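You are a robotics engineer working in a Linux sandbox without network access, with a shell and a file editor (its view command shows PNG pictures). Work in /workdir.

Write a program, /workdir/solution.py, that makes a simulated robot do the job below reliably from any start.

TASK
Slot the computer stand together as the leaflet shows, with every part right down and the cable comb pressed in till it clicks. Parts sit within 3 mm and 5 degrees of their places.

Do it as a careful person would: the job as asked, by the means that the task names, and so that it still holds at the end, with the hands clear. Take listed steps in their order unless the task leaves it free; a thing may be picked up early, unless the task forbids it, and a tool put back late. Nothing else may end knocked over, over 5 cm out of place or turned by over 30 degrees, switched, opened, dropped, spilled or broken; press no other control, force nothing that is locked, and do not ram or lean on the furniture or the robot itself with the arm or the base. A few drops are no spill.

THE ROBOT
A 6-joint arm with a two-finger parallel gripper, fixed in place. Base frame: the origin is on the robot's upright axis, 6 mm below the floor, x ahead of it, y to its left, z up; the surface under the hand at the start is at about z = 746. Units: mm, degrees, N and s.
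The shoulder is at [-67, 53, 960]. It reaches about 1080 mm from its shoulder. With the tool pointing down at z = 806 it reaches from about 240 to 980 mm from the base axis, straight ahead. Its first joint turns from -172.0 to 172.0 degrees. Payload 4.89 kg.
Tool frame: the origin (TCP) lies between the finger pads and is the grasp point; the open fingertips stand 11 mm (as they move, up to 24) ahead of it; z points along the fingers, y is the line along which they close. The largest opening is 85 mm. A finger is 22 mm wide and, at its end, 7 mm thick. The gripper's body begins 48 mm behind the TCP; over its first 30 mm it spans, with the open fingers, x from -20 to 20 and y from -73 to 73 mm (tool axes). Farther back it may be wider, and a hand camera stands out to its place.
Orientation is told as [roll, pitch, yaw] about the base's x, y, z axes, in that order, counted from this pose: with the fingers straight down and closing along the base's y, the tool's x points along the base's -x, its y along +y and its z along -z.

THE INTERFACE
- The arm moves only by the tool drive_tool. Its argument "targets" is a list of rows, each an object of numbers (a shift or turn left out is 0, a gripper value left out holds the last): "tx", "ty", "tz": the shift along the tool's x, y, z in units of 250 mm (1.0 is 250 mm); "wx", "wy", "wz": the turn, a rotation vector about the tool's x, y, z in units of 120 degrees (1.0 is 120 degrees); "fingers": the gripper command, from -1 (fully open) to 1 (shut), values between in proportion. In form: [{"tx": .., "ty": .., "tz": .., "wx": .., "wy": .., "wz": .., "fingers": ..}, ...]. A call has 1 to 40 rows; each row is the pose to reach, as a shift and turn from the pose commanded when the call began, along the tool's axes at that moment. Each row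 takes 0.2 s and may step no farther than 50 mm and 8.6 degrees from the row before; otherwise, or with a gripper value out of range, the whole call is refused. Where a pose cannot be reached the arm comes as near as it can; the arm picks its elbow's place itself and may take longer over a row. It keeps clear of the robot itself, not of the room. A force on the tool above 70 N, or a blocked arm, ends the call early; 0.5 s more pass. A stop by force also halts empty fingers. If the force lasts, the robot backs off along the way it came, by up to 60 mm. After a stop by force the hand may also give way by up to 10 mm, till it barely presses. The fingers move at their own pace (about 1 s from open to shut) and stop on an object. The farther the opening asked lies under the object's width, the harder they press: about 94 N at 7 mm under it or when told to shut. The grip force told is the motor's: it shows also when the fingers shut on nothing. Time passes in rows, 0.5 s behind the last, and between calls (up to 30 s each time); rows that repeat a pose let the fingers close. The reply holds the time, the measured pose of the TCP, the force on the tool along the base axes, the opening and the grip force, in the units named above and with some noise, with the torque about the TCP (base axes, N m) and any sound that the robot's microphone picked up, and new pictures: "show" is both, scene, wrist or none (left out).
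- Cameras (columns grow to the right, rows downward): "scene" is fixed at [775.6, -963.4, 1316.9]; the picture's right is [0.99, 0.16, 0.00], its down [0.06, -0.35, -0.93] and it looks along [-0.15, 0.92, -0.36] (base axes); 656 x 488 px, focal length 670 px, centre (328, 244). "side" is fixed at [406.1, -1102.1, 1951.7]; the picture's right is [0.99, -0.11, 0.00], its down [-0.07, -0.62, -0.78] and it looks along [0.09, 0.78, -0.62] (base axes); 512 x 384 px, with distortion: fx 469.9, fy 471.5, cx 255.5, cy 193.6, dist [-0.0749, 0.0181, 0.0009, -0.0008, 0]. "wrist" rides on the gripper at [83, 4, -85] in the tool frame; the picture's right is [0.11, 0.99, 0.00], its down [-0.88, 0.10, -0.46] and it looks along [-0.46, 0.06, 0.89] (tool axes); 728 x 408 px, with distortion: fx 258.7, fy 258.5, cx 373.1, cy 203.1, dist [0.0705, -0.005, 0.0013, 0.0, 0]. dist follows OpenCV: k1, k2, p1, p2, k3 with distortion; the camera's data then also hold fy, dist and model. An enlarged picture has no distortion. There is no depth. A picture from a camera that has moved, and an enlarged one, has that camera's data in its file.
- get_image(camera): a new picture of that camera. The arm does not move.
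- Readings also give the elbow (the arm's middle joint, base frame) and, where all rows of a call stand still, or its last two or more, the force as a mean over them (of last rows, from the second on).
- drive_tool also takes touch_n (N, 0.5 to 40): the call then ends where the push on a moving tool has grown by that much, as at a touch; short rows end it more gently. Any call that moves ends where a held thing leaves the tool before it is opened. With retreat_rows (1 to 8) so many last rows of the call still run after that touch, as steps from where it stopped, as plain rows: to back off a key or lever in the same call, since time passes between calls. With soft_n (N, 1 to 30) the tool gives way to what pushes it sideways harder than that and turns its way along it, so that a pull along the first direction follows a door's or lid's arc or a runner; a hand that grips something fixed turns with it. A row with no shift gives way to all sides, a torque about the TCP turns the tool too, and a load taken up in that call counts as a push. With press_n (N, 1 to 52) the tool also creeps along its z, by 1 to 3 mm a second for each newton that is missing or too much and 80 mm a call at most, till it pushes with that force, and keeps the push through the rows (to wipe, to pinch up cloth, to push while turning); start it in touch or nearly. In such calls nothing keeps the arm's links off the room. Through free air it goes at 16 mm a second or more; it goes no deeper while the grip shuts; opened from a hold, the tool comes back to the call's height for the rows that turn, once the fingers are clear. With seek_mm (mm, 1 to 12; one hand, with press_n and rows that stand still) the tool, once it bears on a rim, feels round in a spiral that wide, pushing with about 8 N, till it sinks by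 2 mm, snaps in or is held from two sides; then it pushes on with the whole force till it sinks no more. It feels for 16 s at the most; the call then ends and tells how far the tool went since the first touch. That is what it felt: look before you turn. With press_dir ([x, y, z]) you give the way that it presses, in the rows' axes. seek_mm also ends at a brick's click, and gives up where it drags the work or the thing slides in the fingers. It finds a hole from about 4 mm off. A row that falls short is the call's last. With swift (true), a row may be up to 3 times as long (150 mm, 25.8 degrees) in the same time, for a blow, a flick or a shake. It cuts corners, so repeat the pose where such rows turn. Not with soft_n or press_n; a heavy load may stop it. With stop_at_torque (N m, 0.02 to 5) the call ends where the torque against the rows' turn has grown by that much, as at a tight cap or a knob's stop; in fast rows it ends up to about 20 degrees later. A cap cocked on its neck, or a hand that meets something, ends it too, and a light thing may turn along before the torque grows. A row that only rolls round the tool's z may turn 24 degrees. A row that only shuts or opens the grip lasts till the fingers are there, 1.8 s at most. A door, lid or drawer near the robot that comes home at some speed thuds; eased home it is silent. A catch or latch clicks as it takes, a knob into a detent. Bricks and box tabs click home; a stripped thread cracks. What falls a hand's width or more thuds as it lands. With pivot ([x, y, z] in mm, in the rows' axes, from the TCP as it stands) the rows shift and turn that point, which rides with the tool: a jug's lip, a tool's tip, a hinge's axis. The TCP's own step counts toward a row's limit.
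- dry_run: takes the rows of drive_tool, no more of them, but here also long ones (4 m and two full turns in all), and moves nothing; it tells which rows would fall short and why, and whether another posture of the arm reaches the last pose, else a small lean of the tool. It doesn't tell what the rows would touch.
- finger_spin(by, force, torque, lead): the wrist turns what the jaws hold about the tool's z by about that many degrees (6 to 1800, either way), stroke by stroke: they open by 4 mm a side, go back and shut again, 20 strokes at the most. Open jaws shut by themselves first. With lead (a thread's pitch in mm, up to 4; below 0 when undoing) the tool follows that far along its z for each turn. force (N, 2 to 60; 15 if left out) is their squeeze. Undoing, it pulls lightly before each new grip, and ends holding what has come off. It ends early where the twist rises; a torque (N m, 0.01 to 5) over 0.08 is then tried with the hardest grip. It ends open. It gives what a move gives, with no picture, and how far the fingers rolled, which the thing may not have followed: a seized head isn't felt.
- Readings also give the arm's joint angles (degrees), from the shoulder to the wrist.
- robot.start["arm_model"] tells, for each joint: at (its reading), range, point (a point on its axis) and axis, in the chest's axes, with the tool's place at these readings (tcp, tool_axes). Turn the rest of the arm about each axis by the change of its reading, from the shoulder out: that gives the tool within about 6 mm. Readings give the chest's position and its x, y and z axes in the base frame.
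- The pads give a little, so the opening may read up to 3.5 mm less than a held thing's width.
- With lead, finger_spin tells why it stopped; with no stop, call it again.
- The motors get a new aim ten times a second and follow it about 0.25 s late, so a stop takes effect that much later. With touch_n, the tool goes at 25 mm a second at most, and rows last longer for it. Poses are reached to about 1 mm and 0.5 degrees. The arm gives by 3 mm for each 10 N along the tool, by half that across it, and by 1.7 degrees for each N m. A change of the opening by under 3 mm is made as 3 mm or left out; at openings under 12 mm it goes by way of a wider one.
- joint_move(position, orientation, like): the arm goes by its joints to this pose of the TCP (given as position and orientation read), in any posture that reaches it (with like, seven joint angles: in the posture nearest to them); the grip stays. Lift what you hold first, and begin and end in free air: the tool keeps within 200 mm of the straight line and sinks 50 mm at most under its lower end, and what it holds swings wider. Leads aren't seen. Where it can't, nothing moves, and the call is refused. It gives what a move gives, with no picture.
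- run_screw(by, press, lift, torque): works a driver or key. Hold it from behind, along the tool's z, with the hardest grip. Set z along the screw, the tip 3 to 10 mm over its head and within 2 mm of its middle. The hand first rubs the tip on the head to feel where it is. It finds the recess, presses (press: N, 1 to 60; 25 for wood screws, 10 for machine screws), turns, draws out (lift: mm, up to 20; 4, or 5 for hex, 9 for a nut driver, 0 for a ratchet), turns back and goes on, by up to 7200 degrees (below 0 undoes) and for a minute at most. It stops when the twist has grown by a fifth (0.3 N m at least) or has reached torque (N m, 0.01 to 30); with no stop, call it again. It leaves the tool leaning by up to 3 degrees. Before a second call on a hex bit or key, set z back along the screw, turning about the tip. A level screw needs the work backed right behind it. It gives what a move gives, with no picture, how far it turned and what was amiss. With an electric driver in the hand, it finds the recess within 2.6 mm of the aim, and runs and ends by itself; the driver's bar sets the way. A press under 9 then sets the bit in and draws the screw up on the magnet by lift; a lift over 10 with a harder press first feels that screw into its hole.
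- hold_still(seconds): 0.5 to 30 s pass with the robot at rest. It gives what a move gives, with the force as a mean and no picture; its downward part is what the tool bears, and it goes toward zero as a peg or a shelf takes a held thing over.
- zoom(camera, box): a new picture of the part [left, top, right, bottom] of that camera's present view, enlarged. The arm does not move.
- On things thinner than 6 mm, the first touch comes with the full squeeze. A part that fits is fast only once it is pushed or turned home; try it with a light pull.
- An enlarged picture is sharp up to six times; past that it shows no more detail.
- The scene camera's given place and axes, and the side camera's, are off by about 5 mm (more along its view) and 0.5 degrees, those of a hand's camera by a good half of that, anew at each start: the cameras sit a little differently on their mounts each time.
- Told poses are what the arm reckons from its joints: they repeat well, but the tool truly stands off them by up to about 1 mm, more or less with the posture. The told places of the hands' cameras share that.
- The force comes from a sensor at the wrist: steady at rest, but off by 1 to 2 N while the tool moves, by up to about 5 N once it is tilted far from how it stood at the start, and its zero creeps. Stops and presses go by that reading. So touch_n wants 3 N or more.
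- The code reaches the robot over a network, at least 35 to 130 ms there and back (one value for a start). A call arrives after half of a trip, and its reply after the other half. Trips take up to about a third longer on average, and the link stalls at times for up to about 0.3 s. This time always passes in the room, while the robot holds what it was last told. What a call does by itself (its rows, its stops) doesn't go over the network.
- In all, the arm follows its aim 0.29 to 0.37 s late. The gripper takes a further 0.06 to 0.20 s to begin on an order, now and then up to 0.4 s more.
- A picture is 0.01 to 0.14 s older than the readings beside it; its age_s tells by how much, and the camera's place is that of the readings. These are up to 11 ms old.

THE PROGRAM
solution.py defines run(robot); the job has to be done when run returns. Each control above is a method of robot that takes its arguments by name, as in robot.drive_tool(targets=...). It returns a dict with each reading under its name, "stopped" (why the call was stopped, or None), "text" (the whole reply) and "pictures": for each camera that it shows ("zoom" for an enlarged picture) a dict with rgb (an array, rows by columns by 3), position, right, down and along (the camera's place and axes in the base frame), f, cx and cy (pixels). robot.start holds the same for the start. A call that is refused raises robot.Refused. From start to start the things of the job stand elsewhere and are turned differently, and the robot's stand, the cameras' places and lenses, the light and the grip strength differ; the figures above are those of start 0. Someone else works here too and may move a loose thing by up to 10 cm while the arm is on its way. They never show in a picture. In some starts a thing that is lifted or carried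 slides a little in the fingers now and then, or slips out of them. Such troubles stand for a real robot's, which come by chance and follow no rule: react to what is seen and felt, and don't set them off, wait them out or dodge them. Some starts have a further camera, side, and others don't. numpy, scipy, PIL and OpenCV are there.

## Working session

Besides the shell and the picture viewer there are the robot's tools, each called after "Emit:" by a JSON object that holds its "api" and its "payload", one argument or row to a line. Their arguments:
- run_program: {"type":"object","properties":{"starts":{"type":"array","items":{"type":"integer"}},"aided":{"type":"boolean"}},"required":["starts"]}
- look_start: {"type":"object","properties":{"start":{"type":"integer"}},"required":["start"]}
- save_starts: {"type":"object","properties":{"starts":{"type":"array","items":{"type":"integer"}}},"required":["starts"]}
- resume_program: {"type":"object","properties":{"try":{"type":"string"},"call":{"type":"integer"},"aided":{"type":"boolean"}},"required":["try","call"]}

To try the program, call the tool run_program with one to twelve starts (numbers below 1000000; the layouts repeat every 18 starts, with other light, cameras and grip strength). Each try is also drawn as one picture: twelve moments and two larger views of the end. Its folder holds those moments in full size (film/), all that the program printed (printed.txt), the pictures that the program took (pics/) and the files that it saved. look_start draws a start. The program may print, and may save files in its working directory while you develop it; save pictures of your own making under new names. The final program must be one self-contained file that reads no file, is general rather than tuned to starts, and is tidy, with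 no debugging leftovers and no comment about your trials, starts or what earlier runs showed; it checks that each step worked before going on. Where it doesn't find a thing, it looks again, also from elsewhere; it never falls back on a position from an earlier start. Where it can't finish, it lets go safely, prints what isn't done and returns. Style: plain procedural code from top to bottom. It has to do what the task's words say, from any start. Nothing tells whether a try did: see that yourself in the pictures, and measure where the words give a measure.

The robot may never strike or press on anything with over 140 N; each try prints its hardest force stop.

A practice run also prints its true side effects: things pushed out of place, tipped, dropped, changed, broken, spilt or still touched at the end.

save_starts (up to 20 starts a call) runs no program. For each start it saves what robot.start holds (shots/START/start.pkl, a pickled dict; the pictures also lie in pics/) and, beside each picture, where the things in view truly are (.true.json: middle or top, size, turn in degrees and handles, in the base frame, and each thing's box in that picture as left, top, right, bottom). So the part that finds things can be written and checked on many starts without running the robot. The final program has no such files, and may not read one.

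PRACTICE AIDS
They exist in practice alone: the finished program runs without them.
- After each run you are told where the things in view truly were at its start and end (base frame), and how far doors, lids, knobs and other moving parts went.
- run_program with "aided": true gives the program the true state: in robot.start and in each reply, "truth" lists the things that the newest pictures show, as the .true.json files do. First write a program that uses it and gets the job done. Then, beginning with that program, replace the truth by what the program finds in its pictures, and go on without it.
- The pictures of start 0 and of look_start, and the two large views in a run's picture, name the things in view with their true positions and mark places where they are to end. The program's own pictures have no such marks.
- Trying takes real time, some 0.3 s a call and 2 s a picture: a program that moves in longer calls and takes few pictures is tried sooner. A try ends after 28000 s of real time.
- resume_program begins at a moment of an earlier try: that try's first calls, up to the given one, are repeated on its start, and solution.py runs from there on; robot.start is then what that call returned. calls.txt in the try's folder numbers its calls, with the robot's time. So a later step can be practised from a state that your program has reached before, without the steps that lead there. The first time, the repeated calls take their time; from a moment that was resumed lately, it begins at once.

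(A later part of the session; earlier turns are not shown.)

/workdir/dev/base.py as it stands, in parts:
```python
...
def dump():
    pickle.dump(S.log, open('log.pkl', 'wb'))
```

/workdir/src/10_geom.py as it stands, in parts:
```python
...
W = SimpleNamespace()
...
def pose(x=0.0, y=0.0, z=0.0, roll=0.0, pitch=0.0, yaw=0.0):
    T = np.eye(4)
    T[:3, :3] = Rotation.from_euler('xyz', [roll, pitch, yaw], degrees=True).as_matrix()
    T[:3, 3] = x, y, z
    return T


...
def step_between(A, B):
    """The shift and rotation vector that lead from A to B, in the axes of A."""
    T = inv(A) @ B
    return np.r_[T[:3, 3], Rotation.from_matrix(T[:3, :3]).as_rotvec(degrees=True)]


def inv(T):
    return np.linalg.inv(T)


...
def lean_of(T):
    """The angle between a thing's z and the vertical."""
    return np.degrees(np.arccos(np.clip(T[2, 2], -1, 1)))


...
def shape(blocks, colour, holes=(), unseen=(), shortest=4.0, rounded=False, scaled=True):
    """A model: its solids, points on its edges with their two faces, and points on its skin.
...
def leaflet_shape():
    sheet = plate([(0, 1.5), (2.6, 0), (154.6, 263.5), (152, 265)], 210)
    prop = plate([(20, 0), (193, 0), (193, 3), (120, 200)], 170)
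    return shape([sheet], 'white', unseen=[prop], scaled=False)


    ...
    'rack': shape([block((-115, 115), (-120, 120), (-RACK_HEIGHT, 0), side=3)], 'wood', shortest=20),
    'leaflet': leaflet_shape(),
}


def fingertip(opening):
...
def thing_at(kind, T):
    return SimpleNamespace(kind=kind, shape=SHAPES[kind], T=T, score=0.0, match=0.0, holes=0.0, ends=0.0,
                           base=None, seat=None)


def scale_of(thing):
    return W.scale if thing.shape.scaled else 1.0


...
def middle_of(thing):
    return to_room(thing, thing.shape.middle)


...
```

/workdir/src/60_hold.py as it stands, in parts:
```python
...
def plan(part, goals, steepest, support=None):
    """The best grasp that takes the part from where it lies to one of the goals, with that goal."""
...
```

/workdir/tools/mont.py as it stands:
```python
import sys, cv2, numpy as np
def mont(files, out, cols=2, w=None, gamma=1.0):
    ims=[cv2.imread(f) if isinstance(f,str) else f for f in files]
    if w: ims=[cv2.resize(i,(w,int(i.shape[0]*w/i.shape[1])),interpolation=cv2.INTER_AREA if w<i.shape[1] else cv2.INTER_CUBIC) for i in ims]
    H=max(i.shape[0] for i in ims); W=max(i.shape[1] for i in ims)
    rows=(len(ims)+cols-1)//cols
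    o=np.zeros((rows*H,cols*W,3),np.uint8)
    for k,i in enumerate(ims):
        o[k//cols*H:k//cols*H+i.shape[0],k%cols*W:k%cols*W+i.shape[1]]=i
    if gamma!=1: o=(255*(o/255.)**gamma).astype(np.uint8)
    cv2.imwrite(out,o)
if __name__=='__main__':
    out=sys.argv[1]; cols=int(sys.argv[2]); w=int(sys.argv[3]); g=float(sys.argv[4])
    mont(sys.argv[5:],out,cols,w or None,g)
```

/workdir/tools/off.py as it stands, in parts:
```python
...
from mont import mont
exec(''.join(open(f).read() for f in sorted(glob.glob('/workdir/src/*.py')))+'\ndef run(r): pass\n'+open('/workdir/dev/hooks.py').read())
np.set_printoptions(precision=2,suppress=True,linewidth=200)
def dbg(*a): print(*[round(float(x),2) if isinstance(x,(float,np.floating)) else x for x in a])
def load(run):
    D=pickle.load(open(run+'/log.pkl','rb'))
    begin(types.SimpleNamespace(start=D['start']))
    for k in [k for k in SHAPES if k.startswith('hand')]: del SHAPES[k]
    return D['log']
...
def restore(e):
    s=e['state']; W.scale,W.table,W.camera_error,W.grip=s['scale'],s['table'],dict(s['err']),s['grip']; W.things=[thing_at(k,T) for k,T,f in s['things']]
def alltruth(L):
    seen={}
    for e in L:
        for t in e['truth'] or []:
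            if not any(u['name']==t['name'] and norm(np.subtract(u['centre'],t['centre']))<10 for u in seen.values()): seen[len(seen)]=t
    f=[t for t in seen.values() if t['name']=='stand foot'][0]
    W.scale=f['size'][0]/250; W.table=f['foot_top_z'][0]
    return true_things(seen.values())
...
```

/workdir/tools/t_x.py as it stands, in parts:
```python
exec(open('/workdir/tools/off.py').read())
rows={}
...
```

View /workdir/start0/pics/000_scene.png

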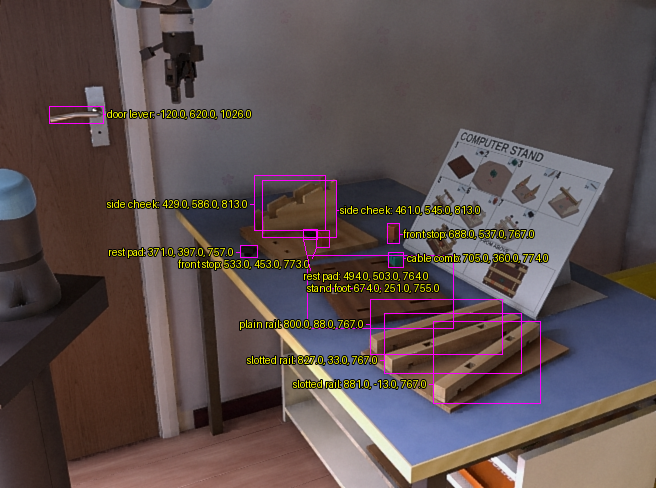

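```bash
cd /workdir && python3 - <<'E'
import re
p='src/10_geom.py'; s=open(p).read()
s=s.replace("""    'leaflet': leaflet_shape(),
}
""","""    'leaflet': leaflet_shape(),
}
KIT = {'rack': 1, 'cheek': 2, 'rail': 3, 'stop': 2, 'comb': 1, 'pad': 2}
""")
open(p,'w').write(s)
E
cat > dev/hooks.py <<'E'


# ======== development hooks (not part of the final program)
import pickle, time, traceback
LOG = []
NAMES = {'stand foot':'foot','side cheek':'cheek','slotted rail':'rail','plain rail':'rail','front stop':'stop','rest pad':'pad','cable comb':'comb','cheek rack':'rack','computer stand leaflet':'leaflet'}
def dbg(*a):
    with np.printoptions(precision=1, suppress=True, linewidth=200):
        print(getattr(getattr(W,'robot',None),'n',0), *[round(float(x),2) if isinstance(x,(float,np.floating)) else x for x in a], file=open('dbg.txt','a'))
def snapshot():
    ix=lambda t: next((i for i,u in enumerate(W.things) if u is t),None)
    return dict(scale=W.scale, table=W.table, err=dict(W.camera_error), things=[(t.kind,t.T.copy(),dict(seat=t.seat,base=ix(t.base),holes=t.holes,score=t.score)) for t in W.things], grip=W.grip, held=ix(W.held), aim=W.aim, spots=list(W.spots), sounds=list(W.sounds))
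class Spy:
    def __init__(s, robot):
        s._r = robot; s.start = robot.start; s.Refused = robot.Refused; s.truth = robot.start.get('truth'); s.n = 0; s.npic=0; s.busy=0
        s.file=open('log.pkl','wb'); pickle.dump(robot.start,s.file)
    def __getattr__(s, name):
        def call(**kw):
            t=time.time(); r = getattr(s._r, name)(**kw); s.n += 1; s.busy+=time.time()-t
            if r.get('truth') is not None: s.truth = r['truth']
            for k, c in r.get('pictures', {}).items():
                s.npic+=1
                pickle.dump(dict(pic=dict(c, rgb=cv2.imencode('.png', c['rgb'])[1]), camera=kw.get('camera'), tool=W.tool, opening=W.opening, truth=r.get('truth'), tag='/'.join(STACK), n=s.n, state=snapshot()), s.file); s.file.flush()
            if 'position' in r:
                s.clock=r['clock']
                known=('clock','position','orientation','wrist_','mean force','gripper_width','grip_force','joint','elbow','chest')
                extra=[l[:170] for l in r['text'].split('\n') if not l.startswith(known)]
                opts={k:v for k,v in kw.items() if k!='targets'}
                print(s.n, r['clock'], STACK[-1:], len(kw.get('targets',[])), opts, r['position'], r['orientation'], 'F', r['wrist_force'], r['wrist_torque'], 'w', r['gripper_width'], r['grip_force'], 'j7', r['joint angles'][6], extra, file=open('moves.txt','a'))
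            return r
        return call
def true_things(truth):
    out=[]
    for t in truth or []:
        if t['name'] in NAMES:
            k=NAMES[t['name']]; th=thing_at(k,None); th.name=t['name']; th.tilt=t['tilt']
            th.T=pose(*t['centre'],yaw=t['yaw']+(90 if k in('cheek','leaflet') else 0))@pose(*(-th.shape.middle*scale_of(th)))
            out.append(th)
    return out
def say(t):
    if isinstance(t,np.ndarray) and t.shape==(4,4): return f'<{t[0,3]:.0f},{t[1,3]:.0f},{t[2,3]:.1f}>'
    if isinstance(t,np.ndarray): return np.array2string(t,precision=1,suppress_small=True)
    if hasattr(t,'G'): return f'grasp at {say(t.G)} w{t.width:.0f} o{t.opening:.0f} goal lean {180-lean_of(t.goal@t.G):.0f}'
    if hasattr(t,'kind'):
        m=middle_of(t); s=f'{t.kind}({m[0]:.0f},{m[1]:.0f},{m[2]:.0f} l{lean_of(t.T):.0f} s{t.score:.2f} m{t.match:.2f}'+(f' h{t.holes:.2f} e{t.ends:.2f}' if t.shape.radius>50 else '')
        c=[middle_of(u)-m for u in true_things(getattr(W.robot,'truth',None)) if u.kind==t.kind]
        return s+(' true%+.0f%+.0f%+.0f'%tuple(min(c,key=norm)) if c else '')+')'
    if isinstance(t,(list,tuple)): return '' if t and hasattr(t[0],'rgb') else '['+' '.join(say(u) for u in t[:4])+']'
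    if isinstance(t,(float,np.floating)): return f'{t:.1f}'
    return '' if callable(t) else str(t)
STACK=[]
def spy_on(name, args=1, after=None):
    f=globals().get(name)
    if f is None: return
    def g(*a,**k):
        STACK.append(name); t=time.process_time()
        try: r=f(*a,**k)
        except (Setback,GiveUp) as e:
            if not hasattr(e,'told'): e.told=1; dbg('  '*len(STACK)+'!!', name, type(e).__name__, e)
            raise
        finally: STACK.pop()
        t=time.process_time()-t
        if args is not None: dbg('  '*len(STACK)+name, *[say(x) for x in a[:args]], *(['->',say(r)] if r is not None else []), *([after(*a)] if after else []), *([f'{t:.0f}s'] if t>3 else []))
        return r
    globals()[name]=g
def hook_all():
    spy_on('find_foot',0,lambda:say(W.things)+f' s{W.scale:.3f}'); spy_on('calibrate',0,lambda:say(W.foot)+f' s{W.scale:.3f} '+say(step_between(np.eye(4),W.camera_error['wrist'])))
    spy_on('take_stock',0,lambda:' '.join(say(t) for t in W.things))
    spy_on('measure_grip',1,lambda p:say(inv(W.grip)[:3,3])); spy_on('fit_foot',0,lambda v:say(W.foot))
    spy_on('push',2,lambda T,*a:f'height {W.tool[2,3]-T[2,3]:.1f}')
    for n in 'measure plan still_there offset_of refit list_missing turn_up correct install lose set_down'.split(): spy_on(n)
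    for n in 'find_foot_again withdraw'.split(): spy_on(n,0)
    for n in 'pick insert measure_seat close_on let_go fetch survey'.split(): spy_on(n,None)
_run = run
def run(robot):
    t0=time.time(); spy=Spy(robot); hook_all()
    try: _run(spy)
    except Exception: dbg(traceback.format_exc()); raise
    finally:
        dbg('real', time.time()-t0, 'robot', spy.busy, 'cpu', time.process_time(), 'pics', spy.npic, 'clock', spy.__dict__.get('clock'))
E
cat > tools/b.sh <<'E'
cd /workdir && cat src/*.py dev/hooks.py $1 > solution.py && python3 -m py_compile solution.py && (python3 -m pyflakes solution.py 2>/dev/null; true)
E
cat > tools/final.sh <<'E'
cd /workdir && cat src/*.py > solution.py && python3 -m py_compile solution.py && wc -l solution.py
E
python3 - <<'E'
p='/workdir/tools/off.py'; s=open(p).read()
s=s.replace("""    D=pickle.load(open(run+'/log.pkl','rb'))
""","""    f=open(run+'/log.pkl','rb'); D=pickle.load(f)
    if 'log' not in D:
        D=dict(start=D,log=[])
        try:
            while True: D['log'].append(pickle.load(f))
        except Exception: pass
""").replace("+'\\ndef run(r): pass\\n'","")
s=s.replace("""W.things=[thing_at(k,T) for k,T,f in s['things']]
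""","""W.things=[thing_at(k,T) for k,T,f in s['things']]
    W.foot=next((t for t in W.things if t.kind=='foot'),None); W.tool,W.opening=e['tool'],e['opening']
    if 'aim' in s:
        W.aim,W.spots,W.sounds=s['aim'],s['spots'],s['sounds']; W.held=None if s['held'] is None else W.things[s['held']]
        for t,(k,T,f) in zip(W.things,s['things']): vars(t).update(f); t.base=None if f['base'] is None else W.things[f['base']]
""")
open(p,'w').write(s)
E
tail -c 200 src/*.py | head -60; sh tools/b.sh
cat > tools/t_plan.py <<'E'
exec(open('/workdir/tools/off.py').read())
for run in sys.argv[1:]:
    L=load(run); E=[e for e in L if e['tag'] in('high','mid')]
    W.things=alltruth(E); W.foot=[t for t in W.things if t.kind=='foot'][0]; placed={'foot':W.foot}; out=run[9:]
    for name,kind,base,place in STEPS:
        c=[t for t in W.things if t.kind==kind and t.seat is None and (kind!='rail' or (t.name=='plain rail')==(name=='middle rail'))]
        if not c: out+=f' |{kind} unseen'; continue
        part=c[0]; base=placed[base]
        seats=[pose(*np.multiply(place,W.scale),yaw=turn) for turn in ((90,) if kind=='cheek' else (0,180))]
        t0=time.time(); way=plan(part,[base.T@s for s in seats],56 if kind=='cheek' else 31,base)
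        out+=f' |{kind} '+(f'{way.G[:3,3].round()[[0,2]]} w{way.width:.0f}+{way.opening-way.width:.0f} l{180-lean_of(way.goal@way.G):.0f}' if way else 'NONE')+f' {time.time()-t0:.0f}s'
        part.seat=seats[0]; part.T=base.T@seats[0]; placed[name]=part
    print(out,flush=True)
E
python3 tools/t_plan.py runs/009_start0 runs/010_start1 runs/011_start{2,9,17,6}
```

```text
==> src/10_geom.py <==
 scale_of(thing)


def middle_of(thing):
    return to_room(thing, thing.shape.middle)


def others(*things):
    return [other for other in W.things if all(other is not thing for thing in things)]



==> src/20_see.py <==
ddle_of(thing) - eye[:3, 3])
    times = np.clip(0.8 * count ** 0.75 * distance / (thing.shape.radius + 12), 1.7, 5)
    return zoomed_views(to_room(thing, thing.shape.points[shown]), times, count)



==> src/30_find.py <==
her.guess[5] == guess[5]
                   and abs(wrap(2 * (other.guess[3] - guess[3]))) < 40 for other in found) and not overlaps(thing):
            found.append(thing)
    return found[:count]



==> src/40_move.py <==
z."""
    T = pose(*target, roll, pitch, yaw) @ FINGERS_DOWN
    back = distance * np.array([np.sin(np.radians(slant)), 0, -np.cos(np.radians(slant))])
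    return T @ pose(*(back - W.mount[:3, 3]))



==> src/50_look.py <==
.lost_at, 330)), W.lost_at, 260, True)
        elif turn not in ('near', None):
            spare = list_missing(kind, survey(turn), W.foot.T[:3, 3], 700, True)
    raise GiveUp('it was not found')



==> src/60_hold.py <==
lled past its tipping point."""
    way = plan(part, resting_places(part), 63)
    if not way:
        raise Setback('there is no way to take hold of it')
    pick(part, way)
    set_down(way.goal)



==> src/70_main.py <==
', ', '.join(step[0] for step in STEPS if step[0] not in placed))
    try:
        withdraw()
    except (Setback, robot.Refused) as trouble:
        print(f'The hand could not withdraw: {trouble}.')
start0 |comb [ 0. 33.] w19+16 l0 0s |cheek [ 8. 72.] w9+16 l0 0s |cheek [ 8. 72.] w9+16 l0 0s |rail [-47.   8.] w21+16 l0 0s |rail [47.  8.] w21+16 l0 0s |rail [47.  8.] w21+16 l0 0s |stop [-0. 36.] w25+16 l0 0s |stop [-0. 36.] w21+16 l0 0s |pad [-0. 26.] w21+16 l0 0s |pad [ 0. 26.] w21+16 l0 0s
start1 |comb [ 0. 33.] w18+16 l0 0s |cheek [-25.  66.] w9+16 l0 0s |cheek [ 8. 70.] w9+16 l0 0s |rail [45.  9.] w20+16 l0 0s |rail [45.  9.] w20+16 l0 0s |rail [-45.   9.] w20+16 l0 0s |stop [-0. 36.] w20+16 l0 0s |stop [-0. 36.] w20+16 l0 0s |pad [ 4. 29.] w20+16 l10 0s |pad [-0. 26.] w20+16 l0 0s
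start2 |comb [-0. 32.] w17+16 l0 0s |cheek [ 7. 73.] w8+16 l0 0s |cheek [ 7. 67.] w8+16 l0 0s |rail [-42.  10.] w19+16 l0 0s |rail [42. 10.] w19+16 l0 0s |rail [42. 10.] w19+16 l0 0s |stop [-0. 35.] w19+16 l0 0s |stop [-0. 35.] w19+16 l0 0s |pad [ 0. 26.] w19+16 l0 0s |pad [-0. 26.] w19+16 l0 0s
start9 |comb [-0. 33.] w18+16 l0 0s |cheek [-25.  66.] w9+16 l0 0s |cheek [ 8. 70.] w9+16 l0 0s |rail [46.  9.] w20+16 l0 0s |rail [-46.   9.] w20+16 l0 0s |rail [46.  9.] w20+16 l0 0s |stop [-0. 36.] w20+16 l0 0s |stop [ 0. 36.] w20+16 l0 0s |pad [-0. 26.] w20+16 l0 0s |pad [ 0. 26.] w20+16 l0 0s
start17 |comb [-0. 32.] w17+16 l0 0s |cheek [ 8. 73.] w8+16 l0 0s |cheek [ 8. 67.] w8+16 l0 0s |rail [42. 10.] w19+16 l0 0s |rail [-42.  10.] w19+16 l0 0s |rail [42. 10.] w19+16 l0 0s |stop [-0. 35.] w23+16 l0 0s |stop [-0. 35.] w19+16 l0 0s |pad [ 0. 26.] w19+16 l0 0s |pad [-0. 26.] w19+16 l0 0s
start6 |comb [-0. 33.] w18+16 l0 0s |cheek [-25.  66.] w9+16 l0 0s |cheek [ 8. 70.] w9+16 l0 0s |rail [45.  9.] w20+16 l0 0s |rail [45.  9.] w20+16 l0 0s |rail [-45.   9.] w20+16 l0 0s |stop [ 0. 36.] w20+16 l0 0s |stop [-0. 36.] w20+16 l0 0s |pad [-0. 26.] w20+16 l0 0s |pad [-0. 26.] w20+16 l0 0s
```

Emit:
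{"api": "run_program", "payload": {
  "starts": [0,12,14],
  "aided": true
}}

```text
start 0: the program ran to its end; ended at 1228 s after 847 calls; force stops 0; side effects: none; picture: runs/020_start0/film.png
truly, at the start (base frame, mm): stand foot middle [674.0, 251.0, 755.0], turned -63.0 degrees; side cheek middle [429.0, 586.0, 813.0], turned -52.0 degrees; side cheek middle [461.0, 545.0, 813.0], turned -52.0 degrees; slotted rail middle [827.0, 33.0, 767.0], turned -140.0 degrees; plain rail middle [800.0, 88.0, 767.0], turned 39.0 degrees; slotted rail middle [881.0, -13.0, 767.0], turned -125.0 degrees; front stop middle [688.0, 537.0, 767.0], turned -115.0 degrees; front stop middle [533.0, 453.0, 773.0], turned -55.0 degrees; rest pad middle [371.0, 397.0, 757.0], turned -7.0 degrees; rest pad middle [494.0, 503.0, 764.0], turned 128.0 degrees; cable comb middle [705.0, 360.0, 774.0], turned 121.0 degrees; door lever middle [-120.0, 620.0, 1026.0], turned to -0.0 degrees (shut 0.0, open 40.0)
truly, at the end (base frame, mm): stand foot middle [675.0, 252.0, 755.0], turned -63.0 degrees; side cheek middle [630.0, 341.0, 814.0], turned -63.0 degrees; side cheek middle [721.0, 162.0, 814.0], turned -63.0 degrees; slotted rail middle [740.0, 284.0, 859.0], turned 117.0 degrees; plain rail middle [675.0, 252.0, 834.0], turned -63.0 degrees; slotted rail middle [612.0, 219.0, 810.0], turned 117.0 degrees; front stop middle [638.0, 167.0, 833.0], turned -63.0 degrees; front stop middle [585.0, 271.0, 833.0], turned -63.0 degrees; rest pad middle [713.0, 336.0, 872.0], turned -63.0 degrees; rest pad middle [765.0, 235.0, 878.0], turned -63.0 degrees; cable comb middle [643.0, 235.0, 767.0], turned 117.0 degrees; rail board middle [844.0, 30.0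, 750.0], turned -44.0 degrees; computer stand leaflet middle [919.0, 397.0, 878.0], turned -52.0 degrees
truly, parts that move: door lever turns from 0 (shut) to 40 (open) degrees: -0 at the start, -0 to -0 on the way, -0 at the end
Stopped at the left pad: it did not go into its seat.
Not done: left pad

start 12: the program ran to its end; ended at 423 s after 242 calls; force stops 0; side effects: none; picture: runs/020_start12/film.png
truly, at the start (base frame, mm): stand foot middle [579.0, 300.0, 754.0], turned 35.0 degrees; side cheek middle [333.0, 598.0, 808.0], turned -23.0 degrees; side cheek middle [378.0, 578.0, 808.0], turned -23.0 degrees; slotted rail middle [821.0, 62.0, 765.0], turned -151.0 degrees; plain rail middle [790.0, 100.0, 765.0], turned 26.0 degrees; slotted rail middle [741.0, 174.0, 765.0], turned 24.0 degrees; front stop middle [264.0, 413.0, 765.0], turned -115.0 degrees; front stop middle [479.0, 536.0, 771.0], turned 157.0 degrees; rest pad middle [373.0, 311.0, 756.0], turned 85.0 degrees; rest pad middle [424.0, 559.0, 762.0], turned 157.0 degrees; cable comb middle [513.0, 645.0, 771.0], turned 85.0 degrees; cheek rack middle [410.0, 565.0, 753.0], turned -23.0 degrees
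truly, at the end (base frame, mm): stand foot middle [579.0, 300.0, 754.0], turned 35.0 degrees; side cheek middle [333.0, 598.0, 808.0], turned -23.0 degrees; side cheek middle [378.0, 578.0, 808.0], turned -23.0 degrees; slotted rail middle [821.0, 62.0, 765.0], turned -151.0 degrees; plain rail middle [790.0, 100.0, 765.0], turned 26.0 degrees; slotted rail middle [741.0, 174.0, 765.0], turned 24.0 degrees; front stop middle [264.0, 413.0, 765.0], turned -115.0 degrees; front stop middle [479.0, 536.0, 771.0], turned 157.0 degrees; rest pad middle [373.0, 311.0, 756.0], turned 85.0 degrees; rest pad middle [424.0, 559.0, 762.0], turned 157.0 degrees; cable comb middle [600.0, 272.0, 766.0], turned 35.0 degrees; rail board middle [781.0, 123.0, 749.0], turned -61.0 degrees; computer stand leaflet middle [812.0, 552.0, 878.0], turned -38.0 degrees
Stopped at the cable comb: it does not sit right.
Not done: cable comb, right cheek, left cheek, middle rail, front rail, rear rail, right stop, left stop, right pad, left pad

start 14: the program ran to its end; ended at 227 s after 130 calls; force stops 0; side effects: none; picture: runs/020_start14/film.png
truly, at the start (base frame, mm): stand foot middle [470.0, 475.0, 750.0], turned -36.0 degrees; side cheek middle [100.0, 623.0, 809.0], turned -36.0 degrees; side cheek middle [143.0, 591.0, 809.0], turned -36.0 degrees; slotted rail middle [692.0, 229.0, 762.0], turned -134.0 degrees; plain rail middle [755.0, 180.0, 762.0], turned -122.0 degrees; slotted rail middle [654.0, 262.0, 762.0], turned -128.0 degrees; front stop middle [237.0, 384.0, 763.0], turned 164.0 degrees; front stop middle [239.0, 522.0, 769.0], turned 144.0 degrees; rest pad middle [273.0, 683.0, 753.0], turned -145.0 degrees; rest pad middle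 [187.0, 560.0, 759.0], turned 144.0 degrees; cable comb middle [541.0, 586.0, 751.0], turned 143.0 degrees; cheek rack middle [174.0, 569.0, 750.0], turned -36.0 degrees
truly, at the end (base frame, mm): stand foot middle [470.0, 475.0, 750.0], turned -36.0 degrees; side cheek middle [100.0, 623.0, 809.0], turned -36.0 degrees; side cheek middle [143.0, 591.0, 809.0], turned -36.0 degrees; slotted rail middle [692.0, 229.0, 762.0], turned -134.0 degrees; plain rail middle [755.0, 180.0, 762.0], turned -122.0 degrees; slotted rail middle [654.0, 262.0, 762.0], turned -128.0 degrees; front stop middle [237.0, 384.0, 763.0], turned 164.0 degrees; front stop middle [239.0, 522.0, 769.0], turned 144.0 degrees; rest pad middle [273.0, 683.0, 753.0], turned -145.0 degrees; rest pad middle [187.0, 560.0, 759.0], turned 144.0 degrees; cable comb middle [541.0, 586.0, 751.0], turned 143.0 degrees; computer stand leaflet middle [659.0, 670.0, 874.0], turned -41.0 degrees; cheek rack middle [174.0, 569.0, 750.0], turned -36.0 degrees
Stopped at the cable comb: there is no way to take hold of it.
Not done: cable comb, right cheek, left cheek, middle rail, front rail, rear rail, right stop, left stop, right pad, left pad
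```

```bash
cd /workdir; cat runs/020_start0/dbg.txt | cut -c1-420 | head -150
```

```text
6 find_foot [foot(671,251,756 l0 s0.00 m0.72 h0.74 e0.88 true+3-0-1) leaflet(917,396,880 l0 s0.44 m0.84 h0.00 e0.85)] s1.049 5s
25 calibrate foot(674,251,754 l0 s0.00 m0.90 h0.89 e0.96 true-0+0+1) s1.052 [-0.7  0.9  1.2 -0.  -0.2  0.1]
45   list_missing rack -> [rack(-6,459,754 l0 s0.59 m0.57 h0.00 e0.74) rack(202,319,755 l0 s0.58 m0.45 h0.00 e0.63)] 4s
45   list_missing cheek -> [] 4s
45   list_missing rail -> [] 4s
45   list_missing stop -> [] 3s
45   list_missing comb -> []
45   list_missing pad -> [] 7s
45 take_stock foot(674,251,754 l0 s0.00 m0.90 h0.89 e0.96 true-0+0+1) leaflet(921,395,880 l0 s0.44 m0.73 h0.00 e0.73) rack(485,515,754 l0 s0.79 m0.71 h0.00 e0.70) cheek(430,586,813 l0 s0.66 m0.65 h0.00 e0.62 true-1+0+0) cheek(462,544,813 l0 s0.68 m0.63 h0.00 e0.56 true-1+1+0) rail(880,-15,766 l0 s0.74 m0.71 h0.77 e0.73 true+1+2+1) rail(827,31,766 l0 s0.72 m0.61 h0.77 e0.67 true+0+2+1) rail(800,86,766 l0 s0.76 m0.73 h
49     measure comb(705,359,775 l0 s0.59 m0.82 true-0+1-1) -> True
49   plan comb(705,359,775 l0 s0.59 m0.82 true-0+1-1) -> grasp at <0,-0,33.3> w19 o35 goal lean 0
51     still_there comb(706,359,775 l0 s0.59 m0.95 true-1+1-1) -> True
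60       fit_foot -> True foot(674,251,754 l0 s0.00 m0.87 h0.90 e0.96 true+0+0+1)
61       measure_grip comb(641,234,799 l0 s0.59 m0.95 true-0+0-1) [-0.8  0.1 33. ]
65     push <641,233,790.0> [6 11 17] -> True height -0.1
73     fit_foot -> True foot(675,251,754 l0 s0.00 m0.90 h0.87 e0.96 true-1+0+1)
73   offset_of comb(641,233,765 l0 s0.59 m0.95 true-0+2+2) -> [-0.3  0.5 -2.2 -0.   0.  -0.1]
73 install cable comb -> comb(641,233,765 l0 s0.59 m0.95 true-0+2+2)
78     measure cheek(462,544,813 l0 s0.68 m0.81 h0.00 e0.69 true-1+1+0) -> True
78   plan cheek(462,544,813 l0 s0.68 m0.81 h0.00 e0.69 true-1+1+0) -> grasp at <8,0,75.4> w9 o25 goal lean 0
81     still_there cheek(462,544,813 l0 s0.68 m0.82 h0.00 e0.66 true-1+1+0) -> True
91       fit_foot -> True foot(674,251,754 l0 s0.00 m0.94 h0.89 e0.96 true-0+0+1)
93       measure_grip cheek(720,162,849 l0 s0.68 m0.82 h0.00 e0.66 true-0+1+1) [ 8.7 -0.4 76.2]
98     push <728,165,839.4> [5 12] -> True height -0.0
108     fit_foot -> True foot(675,251,754 l0 s0.00 m0.91 h0.68 e0.85 true-1+0+1)
108   offset_of cheek(720,162,814 l0 s0.68 m0.82 h0.00 e0.66 true+0+0-0) -> [-0.5 -0.2  0.7 -0.1  0.2 -0.3]
108 install right cheek -> cheek(720,162,814 l0 s0.68 m0.82 h0.00 e0.66 true+0+0-0)
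114     measure cheek(430,586,813 l0 s0.66 m0.82 h0.00 e0.68 true-1+0+0) -> True
114   plan cheek(430,586,813 l0 s0.66 m0.82 h0.00 e0.68 true-1+0+0) -> grasp at <8,0,72.3> w9 o25 goal lean 0
117     still_there cheek(429,585,813 l0 s0.66 m0.83 h0.00 e0.69 true-0+1+0) -> True
127       fit_foot -> True foot(674,250,754 l0 s0.00 m0.95 h0.70 e0.86 true+0+1+1)
129       measure_grip cheek(630,341,850 l0 s0.66 m0.83 h0.00 e0.69 true-0+0-1) [ 7.9 -0.2 72.6]
134     push <636,343,835.9> [5 12] -> True height 0.5
144     fit_foot -> True foot(674,251,754 l0 s0.00 m0.93 h0.78 e0.91 true-0+1+1)
144   offset_of cheek(629,340,813 l0 s0.66 m0.83 h0.00 e0.69 true-0+1+1) -> [-0.1 -0.1 -0.2  0.1  0.1  0. ]
144 install left cheek -> cheek(629,340,813 l0 s0.66 m0.83 h0.00 e0.69 true-0+1+1)
150     measure rail(800,87,767 l0 s0.76 m0.84 h0.00 e0.32 true+0+1+0) -> True
150   plan rail(800,87,767 l0 s0.76 m0.84 h0.00 e0.32 true+0+1+0) -> grasp at <47,-0,7.9> w21 o37 goal lean 0
153     still_there rail(800,87,767 l0 s0.76 m0.95 h0.03 e0.22 true+0+1+0) -> True
159     still_there rail(799,87,766 l0 s0.76 m0.93 h0.05 e0.39 true-0+1+1) -> True
165       fit_foot -> True foot(674,251,754 l0 s0.00 m0.90 h0.84 e0.93 true-0+1+1)
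167       measure_grip rail(674,251,882 l0 s0.76 m0.93 h0.05 e0.39 true-0+1+2) [47.5 -0.1 10. ]
167       refit cheek(719,161,814 l0 s0.68 m0.00 h0.00 e0.00 true+1+2-0)
167       refit cheek(629,340,813 l0 s0.66 m0.85 h0.00 e0.71 true-0+1+1)
172     push <653,293,856.5> [5 12] -> True height -1.1
182     fit_foot -> True foot(675,250,754 l0 s0.00 m0.83 h0.75 e0.77 true-1+2+1)
182   offset_of rail(674,251,835 l0 s0.76 m0.93 h0.05 e0.39 true-0-0-1) -> [ 0.9  0.1  1.   0.  -0.   0.2]
182 install middle rail -> rail(674,251,835 l0 s0.76 m0.93 h0.05 e0.39 true-0-0-1)
188     measure rail(880,-15,767 l0 s0.74 m0.94 h0.92 e0.92 true+1+2+0) -> True
188   plan rail(880,-15,767 l0 s0.74 m0.94 h0.92 e0.92 true+1+2+0) -> grasp at <47,-0,7.9> w21 o37 goal lean 0
192     still_there rail(880,-15,767 l0 s0.74 m0.94 h0.88 e0.86 true+1+2+0) -> True
198     still_there rail(880,-14,766 l0 s0.74 m0.92 h0.84 e0.89 true+0+1+1) -> True
205       fit_foot -> True foot(674,250,754 l0 s0.00 m0.82 h0.86 e0.94 true-0+2+1)
207       measure_grip rail(612,218,859 l0 s0.74 m0.92 h0.84 e0.89 true-1+1+0) [48.1 -0.   9. ]
207       refit cheek(719,162,814 l1 s0.68 m0.60 h0.00 e0.52 true+1+0-0)
207       refit cheek(629,340,813 l0 s0.66 m0.87 h0.00 e0.70 true-0+1+1)
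212     push <588,261,831.1> [5 12] -> True height 0.2
222     fit_foot -> True foot(675,250,754 l0 s0.00 m0.90 h0.59 e0.60 true-1+2+1)
222   offset_of rail(611,219,809 l0 s0.74 m0.92 h0.84 e0.89 true-1+0+1) -> [ 1.1  0.3 -0.1  0.   0.  -0.2]
222 install front rail -> rail(611,219,809 l0 s0.74 m0.92 h0.84 e0.89 true-1+0+1)
228     measure rail(827,31,767 l0 s0.72 m0.96 h0.94 e0.92 true-0+2+0) -> True
228   plan rail(827,31,767 l0 s0.72 m0.96 h0.94 e0.92 true-0+2+0) -> grasp at <47,-0,7.9> w21 o37 goal lean 0
231     still_there rail(827,32,767 l0 s0.72 m0.95 h0.90 e0.89 true+0+1+0) -> True
237     still_there rail(826,32,767 l0 s0.72 m0.93 h0.86 e0.91 true+1+1+0) -> True
243       fit_foot -> True foot(674,251,754 l0 s0.00 m0.89 h0.55 e0.74 true-0+1+1)
245       measure_grip rail(739,282,907 l0 s0.72 m0.93 h0.86 e0.91 true-1+1+1) [47.6  0.1  8.8]
245       refit cheek(719,162,814 l1 s0.68 m0.68 h0.00 e0.58 true+1-0-0)
245       refit cheek(629,340,813 l0 s0.66 m0.86 h0.00 e0.73 true-0+1+1)
250     push <716,326,879.7> [5 12] -> True height -0.2
260     fit_foot -> True foot(675,250,754 l0 s0.00 m0.72 h0.63 e0.68 true-1+2+1)
260   offset_of rail(738,283,858 l0 s0.72 m0.93 h0.86 e0.91 true-0+1+1) -> [ 0.9  0.1  0.2 -0.  -0.  -0.1]
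260 install rear rail -> rail(738,283,858 l0 s0.72 m0.93 h0.86 e0.91 true-0+1+1)
264     measure stop(533,453,772 l0 s0.43 m0.76 true-0+0+1) -> True
264   plan stop(533,453,772 l0 s0.43 m0.76 true-0+0+1) -> grasp at <0,-0,36.3> w21 o37 goal lean 0
266     still_there stop(534,452,772 l0 s0.43 m0.79 true-1+1+1) -> True
275       fit_foot -> True foot(675,251,754 l0 s0.00 m0.82 h0.81 e0.85 true-1+1+1)
276       measure_grip stop(584,271,868 l0 s0.43 m0.79 true-0+1+1) [ 0.7  0.1 36.5]
276       refit rail(611,218,809 l0 s0.74 m0.89 h0.92 e0.89 true-1+1+1)
281     push <584,270,858.4> [5 12] -> True height -0.2
289     fit_foot -> True foot(675,251,754 l0 s0.00 m0.88 h0.54 e0.52 true-1+1+1)
289     refit rail(611,218,809 l0 s0.74 m0.81 h0.88 e0.84 true-1+1+1)
289   offset_of stop(585,270,832 l0 s0.43 m0.79 true-1+1+1) -> [ 0.2 -0.2 -0.  -0.1  0.1 -0.5]
289 install right stop -> stop(585,270,832 l0 s0.43 m0.79 true-1+1+1)
293     measure stop(689,536,766 l0 s0.40 m0.95 true-1+1+1) -> True
293   plan stop(689,536,766 l0 s0.40 m0.95 true-1+1+1) -> grasp at <-0,-0,36.1> w25 o41 goal lean 0
295     still_there stop(690,536,766 l0 s0.40 m0.94 true-2+1+1) -> True
304       fit_foot -> True foot(675,251,754 l0 s0.00 m0.96 h0.65 e0.88 true-1+1+1)
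305       measure_grip stop(637,167,868 l0 s0.40 m0.94 true-1+0+1) [ 0.1  0.1 36.6]
305       refit rail(611,219,810 l0 s0.74 m0.89 h0.75 e0.94 true-1+0+0)
310     push <637,167,858.8> [5 12] -> True height 0.0
318     fit_foot -> True foot(675,251,754 l0 s0.00 m0.90 h0.43 e0.94 true-1+1+1)
318     refit rail(611,219,810 l0 s0.74 m0.84 h0.00 e0.90 true-1+0+0)
318   offset_of stop(636,167,834 l0 s0.40 m0.94 true+1+0-1) -> [ 0.2 -0.7  1.2 -0.   0.  -1.1]
318 install left stop -> stop(636,167,834 l0 s0.40 m0.94 true+1+0-1)
322     measure pad(372,397,756 l0 s0.36 m0.93 true-1-0+1) -> True
322   plan pad(372,397,756 l0 s0.36 m0.93 true-1-0+1) -> grasp at <0,-0,26.3> w21 o37 goal lean 0
324     still_there pad(372,397,756 l0 s0.36 m0.94 true-1-0+1) -> True
333       fit_foot -> True foot(674,251,754 l0 s0.00 m0.84 h0.88 e0.87 true-0+1+1)
334       measure_grip pad(713,336,907 l0 s0.36 m0.94 true-1+1+1) [-0.4  0.3 26.8]
334       refit rail(738,284,858 l0 s0.72 m0.89 h0.91 e0.90 true-0+0+1)
339     push <712,335,897.7> [5 12] -> True height -0.5
347     fit_foot -> True foot(675,251,754 l0 s0.00 m0.75 h0.13 e0.27 true-1+1+1)
347     refit rail(738,283,858 l0 s0.72 m0.84 h0.86 e0.76 true-0+1+1)
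347   offset_of pad(712,335,872 l0 s0.36 m0.94 true-1+1+0) -> [ 0.5  0.2 -0.2  0.   0.  -0.1]
347 install right pad -> pad(712,335,872 l0 s0.36 m0.94 true-1+1+0)
351     measure pad(496,500,766 l37 s0.00 m0.66 true-2+3-2) -> True
351   plan pad(496,500,766 l37 s0.00 m0.66 true-2+3-2) -> grasp at <6,-0,31.9> w21 o37 goal lean 15
354     still_there pad(496,498,767 l37 s0.00 m0.67 true-2+5-3) -> True
364       fit_foot -> True foot(675,251,754 l0 s0.00 m0.91 h0.51 e0.55 true-1+1+1)
365       measure_grip pad(764,232,906 l0 s0.00 m0.67 true+0-5+1) [ 6.1 -0.4 33.5]
365       refit rail(739,283,858 l0 s0.72 m0.93 h0.88 e0.96 true-1+1+1)
387     !! insert Setback it did not go into its seat
391       fit_foot -> True foot(675,251,754 l0 s0.00 m0.90 h0.59 e0.63 true-1+1+1)
392       measure_grip pad(764,232,906 l0 s0.00 m0.67 true+0-5+2) [ 6.1 -0.6 34.5]
392       refit rail(738,283,858 l0 s0.72 m0.92 h0.89 e0.96 true-0+1+1)
405     push <764,238,905.2> [5 12] -> False height 8.5
410     push <764,238,905.2> [5 12] -> False height 7.6
415     push <764,238,905.2> [5 12] -> False height 7.4
420     push <764,238,905.2> [5 12] -> False height 7.3
425     push <764,238,905.2> [5 12] -> False height 6.6
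433     fit_foot -> True foot(675,250,754 l0 s0.00 m0.68 h0.73 e0.68 true-1+2+1)
433     refit rail(739,283,858 l0 s0.72 m0.77 h0.00 e0.52 true-1+1+1)
433   offset_of pad(763,236,879 l0 s0.00 m0.67 true-0-2-1) -> [ 4.8 -0.6  7.  -0.3  0.2 -0. ]
433     plan pad(763,236,879 l0 s0.00 m0.67 true-0-2-1) -> grasp at <0,-0,26.3> w21 o37 goal lean 0
443     push <765,231,897.1> [5 12] -> False height 7.8
448     push <765,231,897.1> [5 12] -> False height 7.9
453     push <765,231,897.1> [5 12] -> False height 7.9
458     push <765,231,897.1> [5 12] -> False height 7.8
463     push <765,231,897.1> [5 12] -> False height 7.6
466   correct pad(763,236,879 l0 s0.00 m0.67 true+1-2-1)
471     fit_foot -> True foot(676,250,754 l0 s0.00 m0.74 h0.80 e0.79 true-2+2+1)
471     refit rail(739,283,858 l0 s0.72 m0.77 h0.00 e0.44 true-1+1+1)
471   offset_of pad(763,235,877 l0 s0.00 m0.67 true+1-1+1) -> [ 4.4  0.   5.4 -0.  -0.  -3.5]
471     plan pad(763,235,877 l0 s0.00 m0.67 true+1-1+1) -> grasp at <0,-0,26.3> w21 o37 goal lean 0
481     push <765,231,897.0> [5 12] -> False height 5.7
486     push <765,231,897.0> [5 12] -> False height 5.6
491     push <765,231,897.0> [5 12] -> False height 5.9
496     push <765,231,897.0> [5 12] -> False height 5.8
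501     push <765,231,897.0> [5 12] -> False height 5.7
504   correct pad(763,235,877 l0 s0.00 m0.67 true+1-0+1)
509     fit_foot -> True foot(676,250,754 l0 s0.00 m0.71 h0.83 e0.83 true-2+2+1)
509     refit rail(740,283,858 l0 s0.72 m0.75 h0.00 e0.53 true-1+1+1)
509   offset_of pad(765,236,879 l0 s0.00 m0.67 true-1-1-1) -> [ 4.7 -1.3  7.2 -0.  -0.  -0.4]
509     plan pad(765,236,879 l0 s0.00 m0.67 true-1-1-1) -> grasp at <0,-0,26.3> w21 o37 goal lean 0
519     push <766,231,897.2> [5 12] -> False height 7.9
524     push <766,231,897.2> [5 12] -> False height 7.7
529     push <766,231,897.2> [5 12] -> False height 7.9
534     push <766,231,897.2> [5 12] -> False height 7.8
539     push <766,231,897.2> [5 12] -> False height 7.7
542   correct pad(765,236,879 l0 s0.00 m0.67 true-1-1-1)
```

```bash
cd /workdir && cat runs/020_start12/dbg.txt | cut -c1-200 | sed -n 10,34p; grep -n "heard" runs/020_start12/moves.txt | cut -c1-300; cat runs/020_start14/dbg.txt | cut -c1-300 | sed -n 9,18p
```

```text
50     measure comb(513,646,771 l0 s0.21 m0.88 true-0-1+0) -> True
50   plan comb(513,646,771 l0 s0.21 m0.88 true-0-1+0) -> grasp at <-0,0,32.7> w18 o34 goal lean 0
52     still_there comb(513,645,771 l0 s0.21 m0.94 true-0-0+0) -> True
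61       fit_foot -> True foot(579,300,753 l0 s0.00 m0.95 h0.92 e0.93 true+0-0+1)
62       measure_grip comb(599,272,797 l0 s0.21 m0.94 true+0-0+0) [ 0.5 -1.2 32.8]
70     push <600,272,788.5> [6 11 17] -> False height 0.7
78     fit_foot -> True foot(579,301,753 l0 s0.00 m0.91 h0.60 e0.53 true-0-1+1)
78   offset_of comb(599,272,765 l0 s0.21 m0.94 true-0-0+1) -> [-0.2 -0.3 -0.2 -0.  -0.   0.1]
78     plan comb(599,272,765 l0 s0.21 m0.94 true-0-0+1) -> grasp at <-0,0,32.7> w18 o34 goal lean 0
86     push <599,273,799.1> [8 13 17] -> False height 0.8
87   correct comb(599,272,765 l0 s0.21 m0.94 true-0-0+1)
92     fit_foot -> True foot(579,300,753 l0 s0.00 m0.94 h0.83 e0.81 true+0-0+1)
92   offset_of comb(599,272,766 l0 s0.21 m0.94 true-0-0+0) -> [ 0.5 -0.4 -0.1 -0.  -0.  -0.3]
92     plan comb(599,272,766 l0 s0.21 m0.94 true-0-0+0) -> grasp at <-0,0,32.7> w18 o34 goal lean 0
100     push <599,272,799.1> [8 13 17] -> False height 0.8
101   correct comb(599,272,766 l0 s0.21 m0.94 true-0-0+0)
106     fit_foot -> True foot(579,301,753 l0 s0.00 m0.91 h0.64 e0.53 true-0-1+1)
106   offset_of comb(599,272,766 l0 s0.21 m0.94 true-0-0+0) -> [-0.4 -0.4  0.4 -0.  -0.  -0.2]
106     plan comb(599,272,766 l0 s0.21 m0.94 true-0-0+0) -> grasp at <-0,0,32.7> w18 o34 goal lean 0
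114     push <599,273,799.1> [8 13 17] -> False height 0.7
115   correct comb(599,272,766 l0 s0.21 m0.94 true-0-0+0)
120     fit_foot -> True foot(579,301,753 l0 s0.00 m0.94 h0.82 e0.80 true+0-1+1)
120   offset_of comb(599,272,766 l0 s0.21 m0.94 true-0-0-0) -> [ 0.2 -0.3  0.7 -0.  -0.  -0.3]
120     plan comb(599,272,766 l0 s0.21 m0.94 true-0-0-0) -> grasp at <-0,0,32.7> w18 o34 goal lean 0
128     push <599,272,799.1> [8 13 17] -> False height 0.9
45 take_stock foot(471,474,750 l0 s0.00 m0.86 h0.92 e0.97 true-1+1+0) leaflet(663,673,866 l0 s0.53 m0.40 h0.00 e0.40) rack(175,569,749 l0 s0.81 m0.74 h0.00 e0.68) cheek(144,592,809 l0 s0.74 m0.76 h0.00 e0.73 true-1-1+0) cheek(101,624,809 l0 s0.72 m0.76 h0.00 e0.69 true-1-1+0) rail(655,261,761 l0 s0.
49     measure comb(542,585,751 l90 s0.42 m0.84 true-1+1-0) -> True
49   plan comb(542,585,751 l90 s0.42 m0.84 true-1+1-0)
49     plan comb(542,585,751 l90 s0.42 m0.84 true-1+1-0)
49     !! turn_up Setback there is no way to take hold of it
56     measure comb(542,585,751 l90 s0.42 m0.85 true-1+1-0) -> True
56   plan comb(542,585,751 l90 s0.42 m0.85 true-1+1-0)
56     plan comb(542,585,751 l90 s0.42 m0.85 true-1+1-0)
56     !! turn_up Setback there is no way to take hold of it
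63     measure comb(542,585,751 l90 s0.42 m0.80 true-1+1+0) -> True
```

```bash
cd /workdir && awk '$1>=62 && $1<=86' runs/020_start12/moves.txt | cut -c1-260 | sed 's/\[[-0-9., ]*\] F/F/' ; grep -h "heard" runs/020_start0/moves.txt runs/011_start*/moves.txt | cut -c1-330 | head -14
```

```text
63 129.0 ['insert'] 3 {} [599.9, 272.5, 798.3] F [0.2, 0.3, 0.1] [-0.03, 0.01, 0.02] w 17.6 50.2 j7 -21.5 []
64 130.7 ['insert'] 5 {'touch_n': 8} [599.8, 272.3, 789.2] F [-0.6, 0.0, 5.3] [-0.01, 0.0, 0.02] w 17.6 51.0 j7 -21.5 []
65 132.2 ['push'] 4 {'touch_n': 40} [599.9, 272.3, 789.1] F [-3.3, -0.9, 14.6] [-0.04, 0.1, 0.01] w 17.6 51.3 j7 -21.5 []
66 133.3 ['push'] 2 {} [599.9, 272.2, 789.2] F [0.0, -0.3, 3.2] [0.02, 0.06, 0.02] w 17.6 51.0 j7 -21.5 []
67 135.2 ['push'] 6 {'touch_n': 40} [600.0, 272.2, 789.0] F [-6.4, -1.8, 26.8] [-0.08, 0.21, -0.02] w 17.6 50.3 j7 -21.5 []
68 136.6 ['push'] 3 {} [600.0, 272.2, 789.2] F [-0.3, -0.2, 3.3] [0.01, 0.03, 0.01] w 17.6 51.1 j7 -21.5 []
69 138.9 ['push'] 8 {} [600.0, 272.1, 788.9] F [-10.4, -2.7, 40.5] [-0.1, 0.28, -0.08] w 17.6 51.5 j7 -21.3 []
70 140.6 ['push'] 5 {} [600.0, 272.2, 789.2] F [-0.3, -0.1, 3.1] [0.01, 0.02, 0.0] w 17.6 50.3 j7 -21.5 []
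71 141.9 ['let_go'] 1 {} [600.0, 272.2, 788.2] F [0.4, 0.2, 0.6] [-0.04, 0.06, 0.01] w 34.0 0.1 j7 -21.5 []
72 143.0 ['let_go'] 2 {} [600.0, 272.1, 802.6] F [0.1, 0.4, -0.2] [-0.05, -0.01, 0.01] w 34.0 0.0 j7 -21.5 []
73 144.3 ['let_go'] 3 {} [599.7, 272.0, 848.7] F [0.0, -0.3, 0.0] [0.05, -0.01, 0.02] w 34.0 0.1 j7 -21.5 []
74 147.2 ['offset_of'] 8 {} [621.9, 350.1, 878.7] F [0.0, -0.2, 0.2] [0.02, -0.02, 0.03] w 50.0 0.0 j7 -15.3 []
76 149.7 ['offset_of'] 8 {} [598.7, 272.5, 862.2] F [0.0, 0.9, -0.2] [-0.11, 0.0, 0.01] w 50.0 0.1 j7 -21.5 []
79 151.6 ['correct'] 3 {} [599.0, 272.8, 829.2] F [0.3, -0.3, 0.7] [0.05, 0.03, 0.04] w 0.0 41.5 j7 -21.0 []
80 154.8 ['correct'] 11 {'touch_n': 5} [599.3, 272.6, 800.0] F [0.2, -0.1, 0.6] [0.03, 0.03, 0.05] w 0.0 40.9 j7 -21.0 ["stopped in row 11: the force on the tool changed by as much as was asked; the commanded pose now lies on the row's line,
81 156.5 ['push'] 5 {'touch_n': 40} [599.3, 272.6, 799.8] F [-5.1, -1.5, 21.8] [-0.04, 0.24, 0.02] w 0.0 40.5 j7 -21.0 []
82 157.6 ['push'] 2 {} [599.3, 272.6, 800.0] F [-0.3, -0.4, 3.3] [0.03, 0.08, 0.04] w 0.0 40.9 j7 -21.0 []
83 159.7 ['push'] 7 {} [599.3, 272.6, 799.7] F [-8.2, -2.2, 33.4] [-0.08, 0.32, 0.04] w 0.0 40.5 j7 -21.0 []
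84 161.2 ['push'] 4 {} [599.3, 272.6, 800.0] F [-0.6, -0.2, 3.3] [0.0, 0.05, 0.04] w 0.0 40.6 j7 -21.0 []
85 163.6 ['push'] 8 {} [599.3, 272.6, 799.6] F [-10.5, -3.0, 42.8] [-0.1, 0.39, 0.04] w 0.0 40.7 j7 -21.0 []
86 165.3 ['push'] 5 {} [599.4, 272.6, 799.9] F [-1.1, -0.5, 5.9] [0.02, 0.09, 0.05] w 0.0 40.4 j7 -21.0 []
64 122.2 ['push'] 4 {'touch_n': 40} [641.5, 233.4, 789.9] [-0.2, -0.2, -63.0] F [-4.0, -0.5, 13.6] [0.0, 0.16, 0.04] w 18.8 93.7 j7 72.7 ['heard: snap']
68 95.1 drive_tool 5 {'touch_n': 10} [407.3, 490.1, 786.6] [-0.1, 0.2, 131.4] F [0.4, 0.3, 0.8] [0.0, 0.07, 0.03] w 19.2 52.2 j7 -89.5 ['heard: snap', "stopped in row 5: the force on the tool changed by as much as was asked; the commanded pose now lies on the row's line, as far along as the tool got"]
71 100.6 drive_tool 4 {'press_n': 2} [407.4, 490.1, 784.4] [0.0, 0.2, 131.4] F [-0.3, 0.0, 3.2] [-0.03, 0.01, 0.02] w 19.2 51.7 j7 -89.6 ['heard: pop']
72 101.9 drive_tool 1 {} [407.3, 490.3, 783.5] [0.0, 0.2, 131.4] F [0.5, 0.2, 0.2] [-0.02, 0.05, 0.02] w 33.2 0.1 j7 -89.6 ['heard: snap']
71 102.5 drive_tool 6 {'press_n': 52} [599.8, 272.5, 787.1] [-0.2, 0.0, 35.3] F [-13.2, -4.1, 52.3] [-0.07, 0.37, 0.01] w 18.0 50.9 j7 -21.3 ['heard: snap']
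67 92.0 drive_tool 5 {'touch_n': 10} [593.5, 360.6, 781.4] [-0.1, 0.0, -31.8] F [0.1, -0.9, -2.5] [-0.01, 0.05, 0.0] w 19.2 79.8 j7 53.9 ['heard: snap', "stopped in row 5: the force on the tool changed by as much as was asked; the commanded pose now lies on the row's line, as far along as the tool got"]
69 94.3 drive_tool 5 {'touch_n': 10} [661.9, 351.7, 783.5] [-0.3, -0.3, -42.8] F [-2.7, -0.7, 6.3] [-0.06, -0.01, 0.0] w 19.2 53.9 j7 62.2 ['heard: snap']
68 99.7 drive_tool 6 {'press_n': 25} [603.2, 500.2, 788.6] [-0.2, -0.2, 73.0] F [-5.5, -4.1, 24.5] [-0.11, 0.27, 0.05] w 16.8 48.4 j7 -40.8 ['heard: snap']
71 96.2 drive_tool 5 {'touch_n': 10} [613.6, 451.2, 786.5] [0.0, 0.2, -42.0] F [-0.7, -1.2, 6.2] [0.05, 0.1, 0.02] w 16.8 76.9 j7 70.3 ['heard: snap']
212 258.6 drive_tool 18 {} [660.0, 268.5, 933.2] [0.1, -0.3, 7.8] F [0.7, 0.0, 0.1] [0.02, 0.1, 0.0] w 0.0 52.1 j7 4.5 ['heard: thud', 'stopped in row 8: the held thing left the tool; the commanded pose is now the measured one']
68 96.7 drive_tool 5 {'touch_n': 10} [606.1, 367.6, 788.9] [0.0, 0.1, 108.2] F [0.5, -0.1, -1.6] [0.12, -0.01, -0.01] w 17.3 29.2 j7 -86.0 ['heard: snap', "stopped in row 5: the force on the tool changed by as much as was asked; the commanded pose now lies on the row's line, as far along as the tool got"]
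73 99.1 drive_tool 1 {} [630.3, 264.3, 782.5] [0.1, 0.1, 31.1] F [-0.6, -0.4, 0.6] [0.07, -0.1, 0.0] w 32.8 0.0 j7 -18.6 ['heard: snap']
68 92.9 drive_tool 5 {'touch_n': 10} [491.5, 667.3, 793.0] [0.1, -0.1, 65.9] F [-1.6, -2.3, 7.6] [-0.1, 0.04, 0.0] w 18.1 59.9 j7 -18.5 ['heard: snap']
71 98.2 drive_tool 4 {'press_n': 2} [491.6, 667.9, 790.7] [0.1, -0.1, 65.9] F [-0.4, -0.3, 3.1] [-0.03, -0.04, -0.01] w 18.1 59.7 j7 -18.5 ['heard: pop']
```

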